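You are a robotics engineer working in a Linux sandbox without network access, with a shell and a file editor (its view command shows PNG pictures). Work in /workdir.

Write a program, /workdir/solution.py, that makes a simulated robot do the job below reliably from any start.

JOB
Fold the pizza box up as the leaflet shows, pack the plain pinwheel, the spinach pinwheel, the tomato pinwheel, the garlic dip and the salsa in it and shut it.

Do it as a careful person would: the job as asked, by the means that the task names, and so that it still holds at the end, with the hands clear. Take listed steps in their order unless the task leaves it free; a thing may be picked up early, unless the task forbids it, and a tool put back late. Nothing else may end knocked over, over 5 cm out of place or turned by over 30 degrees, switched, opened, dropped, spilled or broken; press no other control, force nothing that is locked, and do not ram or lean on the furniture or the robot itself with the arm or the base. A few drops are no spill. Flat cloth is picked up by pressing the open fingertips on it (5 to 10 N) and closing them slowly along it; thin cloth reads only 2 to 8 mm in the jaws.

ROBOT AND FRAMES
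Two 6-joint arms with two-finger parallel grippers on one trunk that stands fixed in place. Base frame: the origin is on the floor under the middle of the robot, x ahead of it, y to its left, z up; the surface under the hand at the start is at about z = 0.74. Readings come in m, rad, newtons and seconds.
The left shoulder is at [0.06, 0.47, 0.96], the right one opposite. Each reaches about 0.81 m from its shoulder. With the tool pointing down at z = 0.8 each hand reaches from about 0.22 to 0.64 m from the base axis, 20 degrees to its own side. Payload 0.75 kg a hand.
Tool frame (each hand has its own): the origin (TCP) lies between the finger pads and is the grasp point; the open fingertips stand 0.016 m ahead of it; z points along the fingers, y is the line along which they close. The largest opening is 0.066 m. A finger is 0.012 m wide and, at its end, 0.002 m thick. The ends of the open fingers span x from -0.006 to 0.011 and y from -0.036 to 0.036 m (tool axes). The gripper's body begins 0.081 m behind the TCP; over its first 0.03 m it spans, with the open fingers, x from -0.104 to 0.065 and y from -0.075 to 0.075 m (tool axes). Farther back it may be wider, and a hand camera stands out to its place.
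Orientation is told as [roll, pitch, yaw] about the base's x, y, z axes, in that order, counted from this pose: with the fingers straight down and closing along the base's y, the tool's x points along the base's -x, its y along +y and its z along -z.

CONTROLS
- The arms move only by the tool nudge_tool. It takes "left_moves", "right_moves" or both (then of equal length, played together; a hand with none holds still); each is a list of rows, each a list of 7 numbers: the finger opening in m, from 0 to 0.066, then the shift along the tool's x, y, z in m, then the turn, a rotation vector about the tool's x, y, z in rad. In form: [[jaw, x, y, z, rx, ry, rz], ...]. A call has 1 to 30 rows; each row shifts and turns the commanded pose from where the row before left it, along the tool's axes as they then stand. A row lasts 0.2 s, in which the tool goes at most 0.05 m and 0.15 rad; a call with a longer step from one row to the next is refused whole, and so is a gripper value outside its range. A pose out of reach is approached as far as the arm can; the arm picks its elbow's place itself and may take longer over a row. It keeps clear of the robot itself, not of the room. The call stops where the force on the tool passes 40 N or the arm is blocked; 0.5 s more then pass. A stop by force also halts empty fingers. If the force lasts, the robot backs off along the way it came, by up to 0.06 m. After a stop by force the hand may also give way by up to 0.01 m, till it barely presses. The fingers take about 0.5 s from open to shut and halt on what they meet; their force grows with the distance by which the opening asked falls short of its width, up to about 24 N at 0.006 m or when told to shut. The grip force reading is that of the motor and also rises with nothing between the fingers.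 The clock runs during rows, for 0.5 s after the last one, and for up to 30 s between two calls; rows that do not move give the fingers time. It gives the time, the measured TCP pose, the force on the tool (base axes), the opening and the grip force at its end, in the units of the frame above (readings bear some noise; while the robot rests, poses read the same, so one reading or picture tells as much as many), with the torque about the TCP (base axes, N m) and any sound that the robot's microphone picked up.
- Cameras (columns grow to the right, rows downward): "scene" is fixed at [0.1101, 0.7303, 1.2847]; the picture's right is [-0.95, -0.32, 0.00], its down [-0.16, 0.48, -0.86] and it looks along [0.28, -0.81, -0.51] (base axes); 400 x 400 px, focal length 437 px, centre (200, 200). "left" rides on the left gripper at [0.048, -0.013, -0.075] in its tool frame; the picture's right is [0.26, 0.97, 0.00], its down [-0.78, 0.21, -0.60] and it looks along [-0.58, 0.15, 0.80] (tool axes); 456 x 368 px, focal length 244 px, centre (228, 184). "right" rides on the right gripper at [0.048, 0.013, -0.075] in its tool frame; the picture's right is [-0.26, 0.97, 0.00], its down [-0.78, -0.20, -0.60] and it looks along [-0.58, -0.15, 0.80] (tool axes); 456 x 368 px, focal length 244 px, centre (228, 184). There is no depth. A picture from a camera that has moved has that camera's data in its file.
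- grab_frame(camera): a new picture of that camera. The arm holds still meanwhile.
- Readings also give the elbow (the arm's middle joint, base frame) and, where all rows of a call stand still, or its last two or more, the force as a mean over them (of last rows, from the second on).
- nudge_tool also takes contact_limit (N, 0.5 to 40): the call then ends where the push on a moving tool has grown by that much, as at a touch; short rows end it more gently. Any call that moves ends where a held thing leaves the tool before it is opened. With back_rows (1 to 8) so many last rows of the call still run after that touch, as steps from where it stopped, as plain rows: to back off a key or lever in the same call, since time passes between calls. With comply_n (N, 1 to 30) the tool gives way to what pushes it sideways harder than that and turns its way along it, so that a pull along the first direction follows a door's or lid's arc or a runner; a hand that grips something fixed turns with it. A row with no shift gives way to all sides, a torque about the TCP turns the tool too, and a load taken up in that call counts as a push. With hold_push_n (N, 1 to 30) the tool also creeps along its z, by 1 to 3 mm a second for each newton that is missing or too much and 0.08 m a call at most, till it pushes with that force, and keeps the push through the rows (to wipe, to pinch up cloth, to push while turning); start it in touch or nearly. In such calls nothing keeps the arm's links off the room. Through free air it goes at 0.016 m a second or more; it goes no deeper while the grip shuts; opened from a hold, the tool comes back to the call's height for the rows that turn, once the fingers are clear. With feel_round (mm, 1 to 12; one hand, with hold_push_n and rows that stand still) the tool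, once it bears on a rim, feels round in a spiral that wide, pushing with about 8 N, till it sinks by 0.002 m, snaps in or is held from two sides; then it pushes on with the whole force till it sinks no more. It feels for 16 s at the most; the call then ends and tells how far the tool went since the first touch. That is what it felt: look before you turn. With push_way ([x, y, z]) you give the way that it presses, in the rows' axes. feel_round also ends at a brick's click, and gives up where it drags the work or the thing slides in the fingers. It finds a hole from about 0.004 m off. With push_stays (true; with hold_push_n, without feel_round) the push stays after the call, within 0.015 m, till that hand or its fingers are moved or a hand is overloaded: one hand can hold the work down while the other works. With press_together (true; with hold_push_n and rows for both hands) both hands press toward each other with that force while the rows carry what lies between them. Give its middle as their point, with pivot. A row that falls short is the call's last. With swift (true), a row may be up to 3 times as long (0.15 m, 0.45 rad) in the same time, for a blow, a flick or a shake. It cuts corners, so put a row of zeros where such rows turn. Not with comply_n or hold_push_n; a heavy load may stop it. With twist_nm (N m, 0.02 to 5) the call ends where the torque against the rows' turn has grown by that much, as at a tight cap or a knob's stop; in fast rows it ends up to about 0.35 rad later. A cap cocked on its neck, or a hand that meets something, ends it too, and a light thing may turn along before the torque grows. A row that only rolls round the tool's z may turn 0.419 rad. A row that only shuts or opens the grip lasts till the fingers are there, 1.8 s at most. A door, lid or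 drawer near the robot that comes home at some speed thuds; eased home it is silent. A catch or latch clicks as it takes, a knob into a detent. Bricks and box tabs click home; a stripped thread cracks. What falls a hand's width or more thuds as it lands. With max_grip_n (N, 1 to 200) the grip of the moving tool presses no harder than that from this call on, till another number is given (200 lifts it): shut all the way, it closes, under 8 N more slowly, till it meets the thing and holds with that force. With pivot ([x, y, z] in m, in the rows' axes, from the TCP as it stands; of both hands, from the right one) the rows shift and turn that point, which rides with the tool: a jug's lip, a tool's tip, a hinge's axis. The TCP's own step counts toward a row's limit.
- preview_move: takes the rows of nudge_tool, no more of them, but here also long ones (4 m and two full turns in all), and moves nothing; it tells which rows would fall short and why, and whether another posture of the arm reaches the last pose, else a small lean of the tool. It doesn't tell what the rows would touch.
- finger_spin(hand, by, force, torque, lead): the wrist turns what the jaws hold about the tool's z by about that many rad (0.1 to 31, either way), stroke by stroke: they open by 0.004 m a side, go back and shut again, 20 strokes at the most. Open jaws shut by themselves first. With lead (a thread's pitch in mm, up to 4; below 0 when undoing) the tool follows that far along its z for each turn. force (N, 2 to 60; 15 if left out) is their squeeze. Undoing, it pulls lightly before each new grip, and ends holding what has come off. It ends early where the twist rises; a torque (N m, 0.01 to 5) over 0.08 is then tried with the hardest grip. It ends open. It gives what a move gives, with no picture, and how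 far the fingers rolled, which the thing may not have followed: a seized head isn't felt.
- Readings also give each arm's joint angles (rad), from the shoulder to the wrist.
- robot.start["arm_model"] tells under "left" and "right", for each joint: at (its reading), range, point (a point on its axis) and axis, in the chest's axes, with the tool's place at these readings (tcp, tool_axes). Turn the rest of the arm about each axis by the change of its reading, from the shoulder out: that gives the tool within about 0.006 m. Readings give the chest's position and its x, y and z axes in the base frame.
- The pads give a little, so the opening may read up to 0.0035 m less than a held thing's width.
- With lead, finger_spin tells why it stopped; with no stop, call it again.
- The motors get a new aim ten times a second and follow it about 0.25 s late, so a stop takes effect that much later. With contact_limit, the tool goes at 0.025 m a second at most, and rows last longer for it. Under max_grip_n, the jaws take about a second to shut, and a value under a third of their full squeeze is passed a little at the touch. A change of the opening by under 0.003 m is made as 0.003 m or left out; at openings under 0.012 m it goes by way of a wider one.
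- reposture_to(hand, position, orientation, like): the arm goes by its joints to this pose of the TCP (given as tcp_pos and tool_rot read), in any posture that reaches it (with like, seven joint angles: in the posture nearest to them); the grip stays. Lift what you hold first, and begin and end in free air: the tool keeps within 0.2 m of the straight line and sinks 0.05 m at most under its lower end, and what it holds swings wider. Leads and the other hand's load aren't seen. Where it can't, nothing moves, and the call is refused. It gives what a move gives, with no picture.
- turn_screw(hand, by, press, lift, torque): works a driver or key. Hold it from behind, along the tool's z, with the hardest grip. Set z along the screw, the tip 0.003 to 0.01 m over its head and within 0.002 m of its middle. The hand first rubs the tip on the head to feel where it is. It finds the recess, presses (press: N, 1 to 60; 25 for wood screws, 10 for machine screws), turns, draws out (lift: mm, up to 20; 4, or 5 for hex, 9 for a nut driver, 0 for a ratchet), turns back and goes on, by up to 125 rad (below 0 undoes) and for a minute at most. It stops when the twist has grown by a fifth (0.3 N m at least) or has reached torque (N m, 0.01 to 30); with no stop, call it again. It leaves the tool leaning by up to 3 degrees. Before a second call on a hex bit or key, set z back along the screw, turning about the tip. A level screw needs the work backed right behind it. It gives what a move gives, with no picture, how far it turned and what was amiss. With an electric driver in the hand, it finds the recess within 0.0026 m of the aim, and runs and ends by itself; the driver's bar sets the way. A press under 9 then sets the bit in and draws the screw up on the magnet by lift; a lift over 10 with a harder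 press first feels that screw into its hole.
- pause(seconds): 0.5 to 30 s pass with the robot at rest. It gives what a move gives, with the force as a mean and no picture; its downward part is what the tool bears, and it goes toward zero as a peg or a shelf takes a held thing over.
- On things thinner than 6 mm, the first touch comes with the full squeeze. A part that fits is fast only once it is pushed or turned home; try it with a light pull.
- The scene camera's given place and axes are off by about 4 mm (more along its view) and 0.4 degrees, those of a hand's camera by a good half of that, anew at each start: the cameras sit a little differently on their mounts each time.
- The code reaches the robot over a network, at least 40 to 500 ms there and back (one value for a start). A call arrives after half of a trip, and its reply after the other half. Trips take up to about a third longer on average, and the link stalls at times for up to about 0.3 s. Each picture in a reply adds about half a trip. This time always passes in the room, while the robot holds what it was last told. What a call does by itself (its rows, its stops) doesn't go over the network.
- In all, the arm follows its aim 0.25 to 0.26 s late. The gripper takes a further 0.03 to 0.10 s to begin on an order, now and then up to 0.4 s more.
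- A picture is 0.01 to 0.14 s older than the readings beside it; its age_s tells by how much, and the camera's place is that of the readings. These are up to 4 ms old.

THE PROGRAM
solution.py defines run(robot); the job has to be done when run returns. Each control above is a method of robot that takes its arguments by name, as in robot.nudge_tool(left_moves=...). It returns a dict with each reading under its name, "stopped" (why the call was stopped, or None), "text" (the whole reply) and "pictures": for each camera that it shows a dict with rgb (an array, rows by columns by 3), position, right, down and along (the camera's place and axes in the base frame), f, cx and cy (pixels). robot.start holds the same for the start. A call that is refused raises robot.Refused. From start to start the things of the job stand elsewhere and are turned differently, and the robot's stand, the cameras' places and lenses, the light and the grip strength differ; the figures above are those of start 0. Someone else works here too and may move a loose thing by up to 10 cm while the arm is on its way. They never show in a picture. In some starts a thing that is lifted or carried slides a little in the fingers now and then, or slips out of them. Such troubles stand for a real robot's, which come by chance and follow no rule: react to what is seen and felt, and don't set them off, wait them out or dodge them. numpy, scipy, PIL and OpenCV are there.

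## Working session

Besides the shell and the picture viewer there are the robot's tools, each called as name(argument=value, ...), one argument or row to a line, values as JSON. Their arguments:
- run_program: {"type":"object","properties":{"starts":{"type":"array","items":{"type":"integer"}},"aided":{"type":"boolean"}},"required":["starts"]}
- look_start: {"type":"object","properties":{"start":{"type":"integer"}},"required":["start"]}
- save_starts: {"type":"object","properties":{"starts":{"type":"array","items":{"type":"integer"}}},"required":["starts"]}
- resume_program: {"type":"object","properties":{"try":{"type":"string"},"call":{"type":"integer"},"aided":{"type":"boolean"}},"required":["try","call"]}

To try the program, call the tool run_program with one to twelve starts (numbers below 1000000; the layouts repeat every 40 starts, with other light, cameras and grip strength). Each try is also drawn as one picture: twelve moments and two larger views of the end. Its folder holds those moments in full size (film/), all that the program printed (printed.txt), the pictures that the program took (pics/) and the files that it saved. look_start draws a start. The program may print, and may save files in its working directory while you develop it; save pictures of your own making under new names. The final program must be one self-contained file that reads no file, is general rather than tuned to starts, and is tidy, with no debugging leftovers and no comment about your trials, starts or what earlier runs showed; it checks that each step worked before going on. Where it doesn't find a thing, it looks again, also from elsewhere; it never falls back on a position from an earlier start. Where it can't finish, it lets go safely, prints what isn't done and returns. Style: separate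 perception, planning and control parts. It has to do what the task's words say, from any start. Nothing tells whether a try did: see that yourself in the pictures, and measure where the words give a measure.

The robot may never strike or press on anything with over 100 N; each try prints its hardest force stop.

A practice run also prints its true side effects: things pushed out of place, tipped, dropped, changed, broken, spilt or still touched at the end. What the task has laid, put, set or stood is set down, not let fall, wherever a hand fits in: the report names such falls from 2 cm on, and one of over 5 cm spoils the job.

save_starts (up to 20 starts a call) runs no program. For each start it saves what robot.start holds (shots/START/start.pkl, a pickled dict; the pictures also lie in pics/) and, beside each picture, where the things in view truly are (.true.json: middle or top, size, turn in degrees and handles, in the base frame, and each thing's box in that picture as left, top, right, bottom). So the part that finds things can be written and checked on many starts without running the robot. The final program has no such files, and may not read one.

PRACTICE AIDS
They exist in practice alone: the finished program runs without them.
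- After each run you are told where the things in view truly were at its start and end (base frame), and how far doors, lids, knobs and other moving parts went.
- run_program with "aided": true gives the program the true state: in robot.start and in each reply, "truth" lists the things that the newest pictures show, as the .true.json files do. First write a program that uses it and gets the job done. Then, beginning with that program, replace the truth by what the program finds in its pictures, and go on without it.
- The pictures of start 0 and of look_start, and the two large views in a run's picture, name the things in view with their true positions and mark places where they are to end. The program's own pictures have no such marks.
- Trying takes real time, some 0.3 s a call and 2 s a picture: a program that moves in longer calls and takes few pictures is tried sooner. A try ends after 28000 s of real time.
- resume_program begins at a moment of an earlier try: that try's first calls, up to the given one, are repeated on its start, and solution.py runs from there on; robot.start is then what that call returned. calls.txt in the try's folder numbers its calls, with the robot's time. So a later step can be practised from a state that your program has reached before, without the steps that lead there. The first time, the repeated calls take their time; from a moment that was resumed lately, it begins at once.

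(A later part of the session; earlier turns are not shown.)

```bash
cd /workdir && cat src/b_see.py
```

```text
# ======================================================================================
# PERCEPTION
# ======================================================================================

class Camera:
    """A pinhole camera. Its pose has x to the picture's right, y down and z along the view."""
    NEAR = 0.02

    def __init__(self, place, lens):
        self.place, self.to_local = place, inverse(place)
        self.focal, self.centre, self.shape = lens

    def pixels(self, points):
        local = apply(self.to_local, points)
        return local[..., :2] / np.maximum(local[..., 2:], self.NEAR) * self.focal + self.centre

    def depth(self, points):
        return apply(self.to_local, points)[..., 2]

    def on_level(self, pixels, z):
        """Where the rays through these pixels meet a level plane."""
        pixels = np.asarray(pixels, float)
        rays = np.concatenate([(pixels - self.centre) / self.focal, np.ones_like(pixels[..., :1])], -1)
        rays = rays @ self.place[:3, :3].T
        return self.place[:3, 3] + rays * (z - self.place[2, 3]) / np.minimum(rays[..., 2:], -1e-3)

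    def gradients(self, points, normals):
        """How far each point's image moves along its normal, for a shift of the point."""
        local = apply(self.to_local, points)
        along = -(normals * local[:, :2]).sum(1) / local[:, 2]
        return np.c_[normals, along] * (self.focal / local[:, 2:]) @ self.place[:3, :3].T

    def draw(self, polygons, zoom=1):
        """The part of the picture that these flat polygons cover."""
        mask = np.zeros(np.multiply(self.shape, zoom), np.uint8)
        for corners in polygons:
            ahead, kept = self.depth(corners) - self.NEAR, []
            if ahead.min() < 0:
                for a, b, da, db in zip(corners, np.roll(corners, -1, 0), ahead, np.roll(ahead, -1)):
                    kept += [a] * int(da >= 0) + ([a + (b - a) * da / (da - db)] if da * db < 0 else [])
                corners = np.array(kept)
            if len(corners):
                cv2.fillPoly(mask, [np.rint(((self.pixels(corners) + 0.5) * zoom - 0.5) * 8).astype(np.int32)], 1, shift=3)
        return mask


def sample(image, pixels, outside=0.0):
    flat = np.asarray(pixels, np.float32).reshape(-1, 2)
    padded = np.resize(flat, (len(flat) // 1024 + 1, 1024, 2)) if len(flat) else np.zeros((1, 1, 2), np.float32)
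    values = cv2.remap(image, padded, None, cv2.INTER_LINEAR, borderMode=cv2.BORDER_CONSTANT, borderValue=outside)
    return values.reshape(-1, *image.shape[2:])[:len(flat)].reshape(np.shape(pixels)[:-1] + image.shape[2:])


def grown(mask, pixels):
    disc = cv2.getStructuringElement(cv2.MORPH_ELLIPSE, (2 * abs(pixels) + 1,) * 2)
    return (cv2.dilate if pixels > 0 else cv2.erode)(mask.astype(np.uint8), disc) > 0


def white_balance(rgb):
    """Gains that make the table grey, taken from the coolest of the bright, nearly grey pixels."""
    colour = cv2.GaussianBlur(rgb.astype(np.float32), (0, 0), 2).reshape(-1, 3) + 1
    warmth = np.log(colour[:, 0] / colour[:, 2])
    bright = (colour.min(1) > 90) & (colour.max(1) < 250) & (np.abs(warmth + 0.05) < 0.27)
    if bright.sum() < 500:
        return np.ones(3, np.float32)
    grey = np.median(colour[bright & (warmth < np.percentile(warmth[bright], 15) + 0.08)], axis=0)
    return (grey.mean() / grey).astype(np.float32)


def finger_hulls(width):
    """Points in the hand's frame that enclose each finger as its camera sees it."""
    points = np.array([[8.2, 0, 0], [-1.3, 0, 0], [8.2, 2.9, 0], [-1.3, 2.9, 0], [14, 14.7, -28], [14, 2.8, -28],
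                       [-27, 7, -70], [-27, 40, -70], [18, 7, -70], [18, 26, -42], [18, 60, -52]], float)
    return [(points + [0, width / 2, 0]) * [1, s, 1] * MM for s in (1, -1)]


def finger_edges(width):
    """Points on the fingers' outlines, with the outline's direction and a direction into the finger."""
    y, rows = width / 2 + 0.07, []
    for s in (1, -1):
        for start, way, inward, marks in (((8.2, y, 0), (-1, 0, 0), (0, 0.3, -1), (2.5, 4.7, 7)),
                                          ((-1.3, y, 0), (-0.363, 0.101, -1), (1, 1, 0), range(4, 45, 8)),
                                          ((8.2, y + 2.9, 0), (0.208, 0.42, -1), (0, -1, -0.3), range(4, 28, 6))):
            rows += [np.array([np.add(start, np.multiply(way, k)), way, inward]) * [1, s, 1] * MM for k in marks]
    return np.moveaxis(np.array(rows), 1, 0)


class Picture:
    """A hand camera's picture, sorted into card, pale ground and the rest."""

    def __init__(self, rgb, white, hidden):
        raw = cv2.GaussianBlur(rgb.astype(np.float32), (0, 0), 1.0)
        self.colour = raw * white
        red, green, blue = np.moveaxis(cv2.GaussianBlur(self.colour, (0, 0), 1.0) + 6, 2, 0)
        warmth, glare = np.log(red / blue), raw[..., 2] > 243
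        self.light = self.colour.mean(2)
        self.tan = np.where(glare, 0, self.colour[..., 0] - self.colour[..., 2]).astype(np.float32)
        self.open = ~hidden
        least = np.interp(self.light, [25, 35, 55, 75, 110, 150], [0.7, 0.45, 0.38, 0.3, 0.24, 0.2])
        self.card = (self.open & ~glare & (warmth > least)
                     & (np.abs(np.log(green / np.sqrt(red * blue)) - 0.04) < 0.11))
        self.pale = self.open & (glare | (warmth < 0.13)) & (self.light > 75)
        bright = np.percentile(self.light[self.open], 85)
        self.dark = self.open & ~self.card & (self.light < 0.5 * bright)
        self.light_ground = self.open & (self.card | (self.light > 0.58 * bright))
        self._card = self.card.astype(np.float32)
        self._ground = (self.open & ~self.card).astype(np.float32)

    def card_edges(self, pixels, normals, reach):
        """How far along each normal the card ends; nan where no end is within reach."""
        line = pixels[:, None] + np.arange(-reach - 4, reach + 5)[:, None] * normals[:, None]
        tan = sample(self.tan, line)
        ends = (sample(self._card, line[:, :-6]) > 0.5) & (sample(self._ground, line[:, 6:]) > 0.5)
        return self._nearest_step(tan[:, 2:-4] - tan[:, 4:-2], ends, 0.16 * np.abs(tan[:, :-6]) + 2)

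    def finger_edges(self, pixels, normals, reach):
        line = pixels[:, None] + np.arange(-reach - 4, reach + 5)[:, None] * normals[:, None]
        light = sample(self.light, line)
        ends = (light[:, :-6] < 0.5 * light[:, 6:]) & (light[:, 6:] > 90)
        return self._nearest_step(light[:, 4:-2] - light[:, 2:-4], ends, 0.15 * light[:, 6:])

    @staticmethod
    def _nearest_step(fall, allowed, least):
        before, here, after = fall[:, :-2], fall[:, 1:-1], fall[:, 2:]
        peak = (here >= before) & (here > after) & (allowed & (fall > least))[:, 1:-1]
        places = np.arange(here.shape[1]) - here.shape[1] // 2
        places = places + 0.5 * (after - before) / np.maximum(2 * here - before - after, 1e-6)
        best = np.where(peak, np.abs(places), np.inf).argmin(1)
        rows = np.arange(len(best))
        return np.where(peak[rows, best], places[rows, best], np.nan)

    def misfit(self, drawn):
        """The pixels that speak against a drawn box: ground where it is, card where it is not."""
        return (self.pale & grown(drawn, -2)) | (self.card & ~grown(drawn, 2))


def _rim_marks(outline, spacing=6 * MM):
    marks = []
    for a, b in zip(outline, np.roll(outline, -1, 0)):
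        length = np.linalg.norm(b - a)
        count = max(1, int(length / spacing))
        marks += [(a + (b - a) * (k + 0.5) / count, (b - a) / count) for k in range(count)]
    return np.moveaxis(np.array(marks), 1, 0)


RIMS = {name: _rim_marks(panel.outline) for name, panel in PANELS.items()}
CARRIES = np.array([[crease in lineage(name) for crease in CREASES] for name in PANELS])
Outline = namedtuple("Outline", "points panels pixels normals lengths drawn")


def outline_of(box, camera):
    """The box as a camera would see it: the area that it covers and points along that area's rim."""
    faces, points, ways, panels = [], [], [], []
    for number, (name, frame) in enumerate(box.frames().items()):
        face = frame @ shift(z=np.sign((camera.place[:3, 3] - frame[:3, 3]) @ frame[:3, 2]) * CARD / 2)
        faces.append(apply(face, PANELS[name].outline))
        points.append(apply(face, RIMS[name][0]))
        ways.append(RIMS[name][1] @ face[:3, :3].T)
        panels.append(np.full(len(ways[-1]), number))
    points, ways, panels = map(np.concatenate, (points, ways, panels))
    drawn = cv2.morphologyEx(camera.draw(faces, zoom=2), cv2.MORPH_CLOSE, np.ones((3, 3), np.uint8))
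    pixels = camera.pixels(points)
    ways = camera.pixels(points + ways / 2) - camera.pixels(points - ways / 2)
    lengths = np.linalg.norm(ways, axis=1)
    normals = ways[:, ::-1] * [1, -1] / np.maximum(lengths, 1e-6)[:, None]
    across = pixels[:, None] + np.array([-3.5, -1.4, 1.4, 3.5])[:, None] * normals[:, None]
    side = sample(drawn, across * 2 + 0.5).astype(int) @ [1, 1, -1, -1]
    keep = ((np.abs(side) == 2) & (camera.depth(points) > 2 * camera.NEAR) & (lengths > 0.7)
            & (pixels > 4).all(1) & (pixels < np.subtract(camera.shape[::-1], 5)).all(1))
    return Outline(points[keep], panels[keep], pixels[keep], (normals * np.sign(side)[:, None])[keep],
                   lengths[keep], drawn[::2, ::2] > 0)


def likely_places(views, on, off, xs, ys, yaws):
    """The best few places (score, (x, y, yaw)) on the table for a pattern of points, in views of
    (camera, evidence): the evidence is to be high at the points `on` and low at those `off`."""
    points = np.r_[on, off]
    signs = np.r_[np.full(len(on), 0.5 / len(on)), np.full(len(off), -0.5 / len(off))]
    shifts = np.stack(np.meshgrid(xs, ys, [0]), -1).reshape(-1, 3)
    views = [(camera, cv2.GaussianBlur(evidence.astype(np.float32), (0, 0), 2)) for camera, evidence in views]
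    scored, places = [], []
    for yaw in yaws:
        moved = apply(on_table(0, 0, yaw), points) + shifts[:, None]
        scores = sum(sample(evidence, camera.pixels(moved)) @ signs for camera, evidence in views)
        scored += [(scores[k], (*shifts[k, :2], yaw)) for k in np.argsort(scores)[-12:]]
    for score, place in sorted(scored, reverse=True):
        if all(np.linalg.norm(np.subtract(place, other) * [1, 1, 0.2]) > 0.035 for _, other in places):
            places.append((score, place))
    return places[:6]


def best_place(views, on, off, xs, ys, yaws):
    """The best place of a pattern, sought first on the given grid and then on a finer one."""
    score, place = likely_places(views, on, off, xs, ys, yaws)[0]
    fine = [middle + (grid[1] - grid[0]) * np.linspace(-1.25, 1.25, 11) for middle, grid in zip(place, (xs, ys, yaws))]
    score, place = likely_places(views, on, off, *fine)[0]
    return score, on_table(*place)


def find_leaflet(views):
    """The pose of the leaflet's board, told by its rows of brown drawings; None if it is not seen."""
    drawings = np.array([(0, y, z) for y in (-150, -50, 50, 150) for z in (140, 225)]
                        + [(0, 145, 53), (0, 19, 51), (0, -129, 46)], float)

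    def round_drawings(offsets):
        return apply(LEAFLET_LEAN, (drawings[:, None] + offsets).reshape(-1, 3) * MM)

    score, place = best_place([(camera, picture.card.astype(np.float32) - picture.pale) for camera, picture in views],
                              round_drawings([(0, 0, 0), (0, 16, 0), (0, -16, 0), (0, 0, 9), (0, 0, -9)]),
                              round_drawings([(0, 52, 0), (0, -52, 0), (0, 0, 43), (0, 40, 30), (0, -40, 30)]),
                              np.arange(0.44, 0.9, 0.012), np.arange(-0.55, 0.2, 0.012), np.radians(np.arange(-42, 43, 6)))
    return place @ LEAFLET_LEAN if score > 0.4 else None


def find_tray(views):
    """The pose of the black tray, told by its rim; None if it is not seen."""
    def ring(margin):
        corners = np.array([(1, 1, 0), (-1, 1, 0), (-1, -1, 0), (1, -1, 0)]) * (TRAY / 2 + margin) + [0, 0, 8]
        return _rim_marks(corners * MM, 20 * MM)[0]

    score, place = best_place([(camera, picture.dark.astype(np.float32) - picture.light_ground) for camera, picture in views],
                              ring(-9), ring(11), np.arange(0.25, 0.7, 0.012), np.arange(-0.1, 0.5, 0.012),
                              np.radians(np.arange(-90, 90, 6)))
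    return place if score > 0.45 else None


def find_clutter(camera, picture):
    """Outlines on the table of large, strongly coloured things that have no part in the job."""
    red, _, blue = np.moveaxis(picture.colour + 6, 2, 0)
    ground = np.mgrid[0.2:0.8:0.005, 0.1:0.8:0.005, TABLE + 0.03:1].transpose(1, 2, 3, 0)[:, :, 0]
    vivid = sample((picture.open & (red > 2.1 * blue) & (red > 70)).astype(np.float32), camera.pixels(ground)) > 0.5
    count, labels, sizes, _ = cv2.connectedComponentsWithStats(grown(grown(vivid, 1), -2).astype(np.uint8))
    return [ground[labels == k, :2] for k in range(1, count) if sizes[k, cv2.CC_STAT_AREA] > 220]


def twist(axis, point):
    return np.r_[np.cross(point, axis), axis]


def six_twists(frame):
    return np.array([np.r_[axis, 0, 0, 0] for axis in frame[:3, :3].T]
                    + [twist(axis, frame[:3, 3]) for axis in frame[:3, :3].T])


def small_pose(six):
    return pose(spin(six[3:]), six[:3])


def _unknowns():
    """Everything that the pictures have to tell, and how far off it may be before they do."""
    degree = np.radians(1)
    spreads = {"place": [0.1, 0.1, 0.5], "creases": [0.7 * degree] * len(CREASES),
               "wobble": [0.4 * MM] * 3 + [0.1 * degree] * 3}
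    for hand in SIGN:
        spreads[hand, "joints"] = np.array([1.2, 1.2, 1.2, 2.2, 2.2, 2.2]) * degree
        spreads[hand, "flex"] = np.array([0, 0.1, 0.15, 0.8, 0.8, 0]) * degree + 1e-6
        spreads[hand, "play"] = np.full(6, 0.15) * degree
        spreads[hand, "base"] = [5 * MM] * 3 + [0.3 * degree] * 3
        spreads[hand, "mount"] = [2.5 * MM] * 3 + [0.3 * degree] * 3
    ends = np.cumsum([len(spread) for spread in spreads.values()])
    return ({key: slice(end - len(spread), end) for (key, spread), end in zip(spreads.items(), ends)},
            np.concatenate(list(spreads.values())))


PART, FIRST_SPREAD = _unknowns()
Sight = namedtuple("Sight", "hand q heading width picture")
FITS, UNCLEAR, DIFFERS = "fits", "unclear", "differs"
Fit = namedtuple("Fit", "state information cost matched stray surprise")


class Tracker:
    """Keeps one estimate of the box's place, its creases and the errors of arms and cameras,
    and corrects it by fitting the box's outline to each picture (an iterated Kalman filter)."""

    def __init__(self, start):
        self.state, self.covariance = np.zeros(len(FIRST_SPREAD)), np.diag(FIRST_SPREAD ** 2)
        self.state[PART["place"]] = 0.37, -0.14, 0
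        self.mount, self.lens, self.white, self.free_views, self.rival = {}, {}, {}, {}, {}
        for hand in SIGN:
            shot = start["pictures"][hand]
            place = pose(np.array([shot["right"], shot["down"], shot["along"]]).T, shot["position"])
            place[:3, :3] = Rotation.from_matrix(place[:3, :3]).as_matrix()
            self.mount[hand] = inverse(read_pose(start, hand)) @ place
            self.lens[hand] = shot["f"], np.array([shot["cx"], shot["cy"]]) - 0.5, shot["rgb"].shape[:2]

    # ---- what the estimate says

    @property
    def box(self):
        return self._box(self.state)

    @staticmethod
    def _box(state):
        return Box(on_table(*state[PART["place"]]), zip(CREASES, np.degrees(state[PART["creases"]])))

    @staticmethod
    def _joint_errors(state, hand, q, heading):
        load = gravity_torques(hand, q)
        side = np.clip(load / 0.03 + heading, -1, 1)
        return (state[PART[hand, "joints"]] + state[PART[hand, "flex"]] * load + state[PART[hand, "play"]] * side,
                load, side)

    def hand_pose(self, hand, q):
        errors = self._joint_errors(self.state, hand, q, 0)[0]
        return self._base(self.state, hand) @ arm_chain(hand, q + errors)[0]

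    def joints_for(self, hand, T, like=None):
        """The joint readings at which the hand truly has this pose; None if it is too far."""
        offsets = self.state[PART[hand, "joints"]]
        true = arm_joints(hand, inverse(self._base(self.state, hand)) @ T, None if like is None else like + offsets)
        if true is None:
            return None
        return true - self._joint_errors(self.state, hand, true - offsets, 0)[0]

    @staticmethod
    def _base(state, hand):
        shoulder = pose(position=SHOULDER[hand])
        return shoulder @ small_pose(state[PART[hand, "base"]]) @ inverse(shoulder)

    def _view(self, state, hand, q, heading=0):
        """The hand's pose, its camera, and how each unknown of the arm moves that camera."""
        errors, load, side = self._joint_errors(state, hand, q, heading)
        T, axes, points = arm_chain(hand, q + errors)
        T = self._base(state, hand) @ T @ small_pose(state[PART["wobble"]])
        place = T @ self.mount[hand] @ small_pose(state[PART[hand, "mount"]])
        moves = np.zeros((len(state), 6))
        joints = np.c_[np.cross(points, axes), axes]
        for part, twists in (("joints", joints), ("flex", joints * load[:, None]), ("play", joints * side[:, None]),
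                             ("base", six_twists(pose(position=SHOULDER[hand]))), ("mount", six_twists(place))):
            moves[PART[hand, part]] = twists
        moves[PART["wobble"]] = six_twists(T)
        return T, Camera(place, self.lens[hand]), moves

    def arm(self, hand, q):
        """The hand's pose and the joints' places, quickly and to a few millimetres."""
        T, _, points = arm_chain(hand, q + self.state[PART[hand, "joints"]])
        base = self.state[PART[hand, "base"]][:3]
        T[:3, 3] += base
        return T, points + base

    def camera(self, hand, q, heading=0):
        return self._view(self.state, hand, q, heading)[1]

    def hidden(self, hand, width):
        """The part of a hand camera's picture that its own fingers cover."""
        camera = Camera(self.mount[hand] @ small_pose(self.state[PART[hand, "mount"]]), self.lens[hand])
        mask = np.zeros(camera.shape, np.uint8)
        for hull in finger_hulls(width):
            cv2.fillConvexPoly(mask, cv2.convexHull(np.rint(camera.pixels(hull)).astype(np.int32)), 1)
        return grown(mask, 5 + int(2500 * np.sqrt(np.diag(self.covariance)[PART[hand, "mount"]][:3].max())))

    @staticmethod
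    def bends(creases):
        """How each unknown changes some creases, in degrees."""
        return np.degrees(np.eye(len(FIRST_SPREAD))[PART["creases"]][[CREASES.index(name) for name in creases]])

    def misses(self, hand, T, panel):
        """How each unknown makes a hand in this pose miss its place on a panel, in millimetres."""
        q = self.joints_for(hand, T)
        if q is None:
            return np.zeros((0, len(self.state)))
        moves, carried = self._view(self.state, hand, q)[2], self._box_moves(self.box)
        moves[PART[hand, "mount"]] = moves[PART["wobble"]] = 0
        carried[PART["creases"]] *= CARRIES[list(PANELS).index(panel), :, None]
        moves -= carried
        return (moves[:, :3] + np.cross(moves[:, 3:], T[:3, 3])).T / MM

    def doubt(self, measures, hand=None, view=None):
        """The standard deviation of some measures, as a root mean square. With `hand` and `view`,
        what will be left of it after a picture taken with those joint angles."""
        covariance = self._with_fresh_wobble()
        if view is not None:
            box, (_, camera, moves) = self.box, self._view(self.state, hand, view)
            outline = outline_of(box, camera)
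            slopes, weights = self._slopes(box, camera, moves, outline)
            weights *= 0.5 * (sample(self._free_view(hand), outline.pixels) > 0.5)
            covariance = np.linalg.inv(np.linalg.inv(covariance) + slopes.T @ (slopes * weights[:, None]))
        return np.sqrt(np.trace(measures @ covariance @ measures.T) / max(len(measures), 1))

    def _free_view(self, hand):
        if hand not in self.free_views:
            self.free_views[hand] = (~self.hidden(hand, OPEN)).astype(np.float32)
        return self.free_views[hand]

    def _with_fresh_wobble(self):
        """The covariance for a new picture, whose own small error of pose has nothing to do with the last one's."""
        wobble, covariance = PART["wobble"], self.covariance.copy()
        self.state[wobble], covariance[wobble], covariance[:, wobble] = 0, 0, 0
        covariance[wobble, wobble] = np.diag(FIRST_SPREAD[wobble] ** 2)
        return covariance

    # ---- what the robot's own doing says

    def expect(self, box=None, slip=0.0, creases=(), or_else=()):
        """Takes over a foreseen box, which may be off by `slip` millimetres and by some degrees in `creases`.
        If the action has failed, some creases will rather have about the angles `or_else`."""
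        box, self.rival = box or self.box, {**self.rival, **dict(or_else)}
        self.state[PART["place"]] = *box.floor[:2, 3], np.arctan2(box.floor[1, 0], box.floor[0, 0])
        self.state[PART["creases"]] = np.radians([box.angles[name] for name in CREASES])
        spread = np.zeros(len(self.state))
        spread[PART["place"]] = slip * MM, slip * MM, slip * MM / 0.2
        spread[PART["creases"]] = np.radians([dict(creases).get(name, 0) for name in CREASES])
        self.covariance += np.diag(spread ** 2)

    # ---- what a picture says

    def sight(self, hand, q, heading, width, rgb):
        if hand not in self.white:
            self.white[hand] = white_balance(rgb)
        return Sight(hand, q, heading, width, Picture(rgb, self.white[hand], self.hidden(hand, width)))

    @staticmethod
    def _box_moves(box):
        """How each unknown of the box moves what hangs on it."""
        moves, hinges = np.zeros((len(FIRST_SPREAD), 6)), np.array(list(box.frames().values())[1:])
        moves[PART["place"]] = np.r_[X, 0, 0, 0], np.r_[Y, 0, 0, 0], twist(Z, box.floor[:3, 3])
        moves[PART["creases"]] = np.c_[np.cross(hinges[:, :3, 1], hinges[:, :3, 3]), -hinges[:, :3, 1]]
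        return moves

    def _slopes(self, box, camera, moves, outline):
        """How each unknown moves each point of the outline across it, in pixels, and the points' weights."""
        gradients = camera.gradients(outline.points, outline.normals)
        slopes = np.c_[gradients, np.cross(outline.points, gradients)] @ (self._box_moves(box) - moves).T
        slopes[:, PART["creases"]] *= CARRIES[outline.panels]
        noise = 0.5 ** 2 + (np.linalg.norm(gradients, axis=1) * 0.5 * MM) ** 2
        return slopes, np.minimum(outline.lengths / 25, 1) / noise

    def _finger_terms(self, sight, T, camera, moves, reach):
        points, ways, inward = finger_edges(sight.width)
        pixels = camera.pixels(apply(T, points))
        normals = (camera.pixels(apply(T, points + ways)) - pixels)[:, ::-1] * [1, -1]
        normals /= np.linalg.norm(normals, axis=1, keepdims=True)
        normals *= -np.sign(((camera.pixels(apply(T, points + inward)) - pixels) * normals).sum(1, keepdims=True))
        gradients = camera.gradients(apply(T, points), normals)
        slopes, mount = np.zeros((len(points), len(moves))), PART[sight.hand, "mount"]
        slopes[:, mount] = -np.c_[gradients, np.cross(apply(T, points), gradients)] @ moves[mount].T
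        return slopes, np.full(len(points), 0.3), sight.picture.finger_edges(pixels, normals, min(reach, 14))

    def _fit(self, sight, seed, mean, prior, reaches):
        state, picture = seed.copy(), sight.picture
        for reach in reaches:
            T, camera, moves = self._view(state, sight.hand, sight.q, sight.heading)
            box = self._box(state)
            outline = outline_of(box, camera)
            rim = picture.card_edges(outline.pixels, outline.normals, reach)
            terms = [(*self._slopes(box, camera, moves, outline), rim)]
            if sight.width > 60:
                terms.append(self._finger_terms(sight, T, camera, moves, reach))
            slopes, weights, gaps = map(np.concatenate, zip(*terms))
            weights = np.where(np.isnan(gaps), 0, weights / (1 + (np.nan_to_num(gaps) / (0.4 * reach)) ** 2) ** 2)
            weights /= max(1, reach / 4) ** 2
            information = prior + slopes.T @ (slopes * weights[:, None])
            state += np.linalg.solve(information, slopes.T @ (weights * np.nan_to_num(gaps)) - prior @ (state - mean))
        clear = sample(grown(picture.open, -4).astype(np.float32), outline.pixels) > 0.5
        matched = outline.lengths[np.abs(np.nan_to_num(rim, nan=9)) < 2].sum()
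        misfit = picture.misfit(outline.drawn)
        stray = (misfit & grown(outline.drawn, 14)).sum() / max(outline.lengths[clear].sum(), 50)
        surprise = (state - mean) @ prior @ (state - mean)
        return Fit(state, information, misfit.sum() - 2 * matched + 15 * surprise, matched, stray, surprise)

    def _places(self, sight, within):
        """Likely places of the whole box, up to `within` metres from where it was."""
        frames = self.box.placed(np.eye(4)).frames()
        card = np.concatenate([apply(frames[name], (RIMS[name][0][::4] + 0.3 * PANELS[name].outline.mean(0)) / 1.3)
                               for name in PANELS])
        filled = np.concatenate([apply(frames[name], k * RIMS[name][0] + (1 - k) * PANELS[name].outline.mean(0))
                                 for name in PANELS for k in (0.2, 0.4, 0.6, 0.8, 1)])
        ground = np.mgrid[-0.2:0.2:0.012, -0.44:0.26:0.012, 0:1].reshape(3, -1).T
        gap = np.linalg.norm(ground[:, None, :2] - filled[:, :2], axis=2).min(1)
        x, y, yaw = self.state[PART["place"]]
        offsets = np.arange(-within, within + 1e-6, 0.012)
        evidence = sight.picture.card.astype(np.float32) - sight.picture.pale
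        places = likely_places([(self.camera(sight.hand, sight.q), evidence)], card, ground[(gap > 0.014) & (gap < 0.03)],
                               x + offsets, y + offsets, yaw + np.radians(np.arange(-48, 49, 4)))
        return [place for _, place in places]

    def _best_fit(self, sight, mean, covariance, places):
        prior, coarse = np.linalg.inv(covariance), (40, 26, 16, 10, 7, 5, 4, 3)

        def better(best, seed, reaches):
            return min(best, self._fit(sight, seed, mean, prior, reaches), key=lambda fit: fit.cost)

        best = self._fit(sight, mean, mean, prior, coarse)
        for place in places:
            best = better(best, np.r_[place, mean[3:]], coarse)
        for index in range(PART["creases"].start, PART["creases"].stop):
            spread = np.sqrt(covariance[index, index])
            for sigmas in (-2, -1, 1, 2) if spread > np.radians(4) else ():
                seed = best.state.copy()
                seed[index] = mean[index] + sigmas * spread
                best = better(best, seed, coarse[3:])
        return better(best, best.state, coarse[5:])

    def correct(self, sight, search=0.0):
        """Fits the estimate to a picture, and tells whether the box is seen to be as fitted.
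        With `search`, the box may lie that many metres from where it was."""
        covariance = self._with_fresh_wobble()
        covariance[PART["place"], PART["place"]] += np.diag([search, search, 0.5 * bool(search)]) ** 2
        places = self._places(sight, search) if search else []
        fits = [self._best_fit(sight, self.state, covariance, places)]
        if self.rival:
            mean, chosen = self.state.copy(), np.radians(self.bends(self.rival))
            mean += chosen.T @ (np.radians(list(self.rival.values())) - chosen @ mean)
            fits.append(self._best_fit(sight, mean, covariance + chosen.T @ chosen * np.radians(14) ** 2, places))
        best, *others = sorted(fits, key=lambda fit: fit.cost)
        self.last = best
        if best.stray > 1.5 or best.surprise > 45:
            return DIFFERS
        if best.matched < 120 or any(other.cost < best.cost + 250 and np.abs(other.state - best.state).max() > 0.15
                                     for other in others):
            return UNCLEAR
        self.state, self.covariance, self.rival = best.state, np.linalg.inv(best.information), {}
        return FITS
```

```bash
cd /workdir && cat runs/049_start4/out.txt | cut -c1-170 && cat tmp/t2.py
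```

```text
0.5041569052673112
229 == roll_over[15, -1, 27] hold_down[(30, -35, 1.3), 34, -90, 66.0] spare 1 t=593 
234    . r w65.7 g0 (60 -22 9.0) (-6 -27 7.2) [383 -166 0.7d] FW=31 FS=84 FFE=84
238    . l w29.3 g0 (-37 83 95.9) (-37 106 77.6) [383 -167 0.9d] FW=92 WT=14 IW=12 FS=82 FFE=104
240    i e[15.5 -2.   7.2] F[-0.1  2.3 -6.6] l w51.4 g1 (-34 67 32.6) (-36 117 20.0) [383 -167 0.8d] FW=89 WT=98 IW=30 FS=90 FFE=91
241    . l w34.3 g1 (-28 69 7.6) (-28 103 7.0) [383 -167 0.8d] FW=89 WT=97 IW=51 FS=90 FFE=90
242    . l w31.6 g6 (-28 71 7.5) (-28 103 7.0) [383 -167 0.8d] FW=88 WT=97 IW=54 FS=90 FFE=90
   STOP 243 stopped in row 1 (left hand): the held thing left the tool; the commanded pose is now the measured one
244    . l w26.0 g5 (-28 77 7.3) (-28 103 7.2) [383 -167 0.8d] FW=89 WT=97 IW=62 FS=90 FFE=90
245    . l w25.5 g11 (-28 77 7.4) (-28 103 7.1) [383 -167 0.8d] FW=89 WT=96 IW=63 FS=90 FFE=90
246    . l w22.4 g13 (-28 81 7.7) (-28 103 7.3) [383 -166 0.9d] FW=89 WT=88 IW=76 FS=90 FFE=90
247    . l w17.9 g10 (-28 85 7.6) (-28 103 7.4) [384 -165 0.8d] FW=89 WT=77 IW=91 FS=90 FFE=90
248    . l w14.0 g6 (-28 89 7.5) (-28 103 7.3) [384 -166 0.9d] FW=89 WT=71 IW=102 FS=89 FFE=90
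   STOP 249 stopped in row 1 (left hand): the held thing left the tool; the commanded pose is now the measured one
250    . l w9.5 g2 (-28 93 7.3) (-28 103 7.3) [386 -166 0.6d] FW=90 WT=80 IW=100 FS=89 FFE=90
   !! 251 heard click, click
251 grip l w8.3 g31 (-28 94 7.3) (-28 102 7.3) [386 -166 0.6d] FW=90 WT=81 IW=100 FS=89 FFE=90
252 wait l w8.3 g31 (-28 94 7.3) (-28 102 7.3) [386 -166 0.6d] FW=90 WT=81 IW=100 FS=89 FFE=90
253    . l w30.2 g0 (-57 90 67.6) (-57 120 67.6) [387 -169 1.2d] FW=90 WT=81 IW=98 FS=89 FFE=90
266 after r w65.8 g0 (62 43 155.6) (-2 30 149.6) [387 -169 1.2d] FW=90 WT=81 IW=98 FS=89 FFE=90
checkpoint c 268 t=673
exec(open('/workdir/dev/lib.py').read())
def offline(s):
    st=startof(s); tr=Tracker(st); L=pickle.load(open('/workdir/tmp/leaf.pkl','rb'))[s]; t=L[1]; b=t['pizza box']
    tr.state[:3]=*b['centre'][:2],np.radians((b['yaw']+360)%360-180)
    room=Room(tr,{}); del room.things['unseen']
    room.things['leaflet']=[block(on_table(*L[0])@LEAFLET_LEAN,-LEAFLET/2*[0,1,0],LEAFLET*[0,.5,1]+[150,0,0],14)]
    y=t['black serving tray']; 
    if y['size'][0]>.1: room.things['tray']=[block(on_table(*y['centre'][:2],np.radians(y['yaw'])),-np.r_[y['size'][:2],0]*500,np.r_[y['size'][:2],0]*500+[0,0,25],8)]
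    return tr,room
def pl(T): return '(%.0f %.0f %.0f)'%(*T[:2,3]*1e3,np.degrees(np.arctan2(T[1,0],T[0,0]))) if T is not None else 'None'
if __name__=='__main__':
  for s in range(20):
    tr,room=offline(s); B=tr.box; t=time.time()
    o=[room.choose(lifting(n),B)[0] for n in ('far back ear','near back ear','far front ear','near front ear')]
    line='%2d %s room %.0f ears %s'%(s,pl(B.floor),room.room_for(B),np.round(o))
    first='far' if o[0]>=min(o[1],4) else 'near'
    B=B.bent({first+' back ear':20})
    for side in (first,'near' if first=='far' else 'far'):
        n=side+' side'; e=side+' back ear'
        needs=[(squeezing(n),{n:32}),(tilting(side),{e:20}),(lifting(n),{n:20}),(overbending(n),{n:62})]+([] if side==first else [(lifting(e),{})])
        sp,P=room.place_for(needs,(.35 if side=='far' else .39,-.2,0),B,partial(carrying,B))
        line+=' | %s %.0f %s'%(side,sp,pl(P))
        if P is None: break
        B=B.placed(P).bent({n:86,e:20})
    print(line,'%.1fs'%(time.time()-t),flush=True)
```

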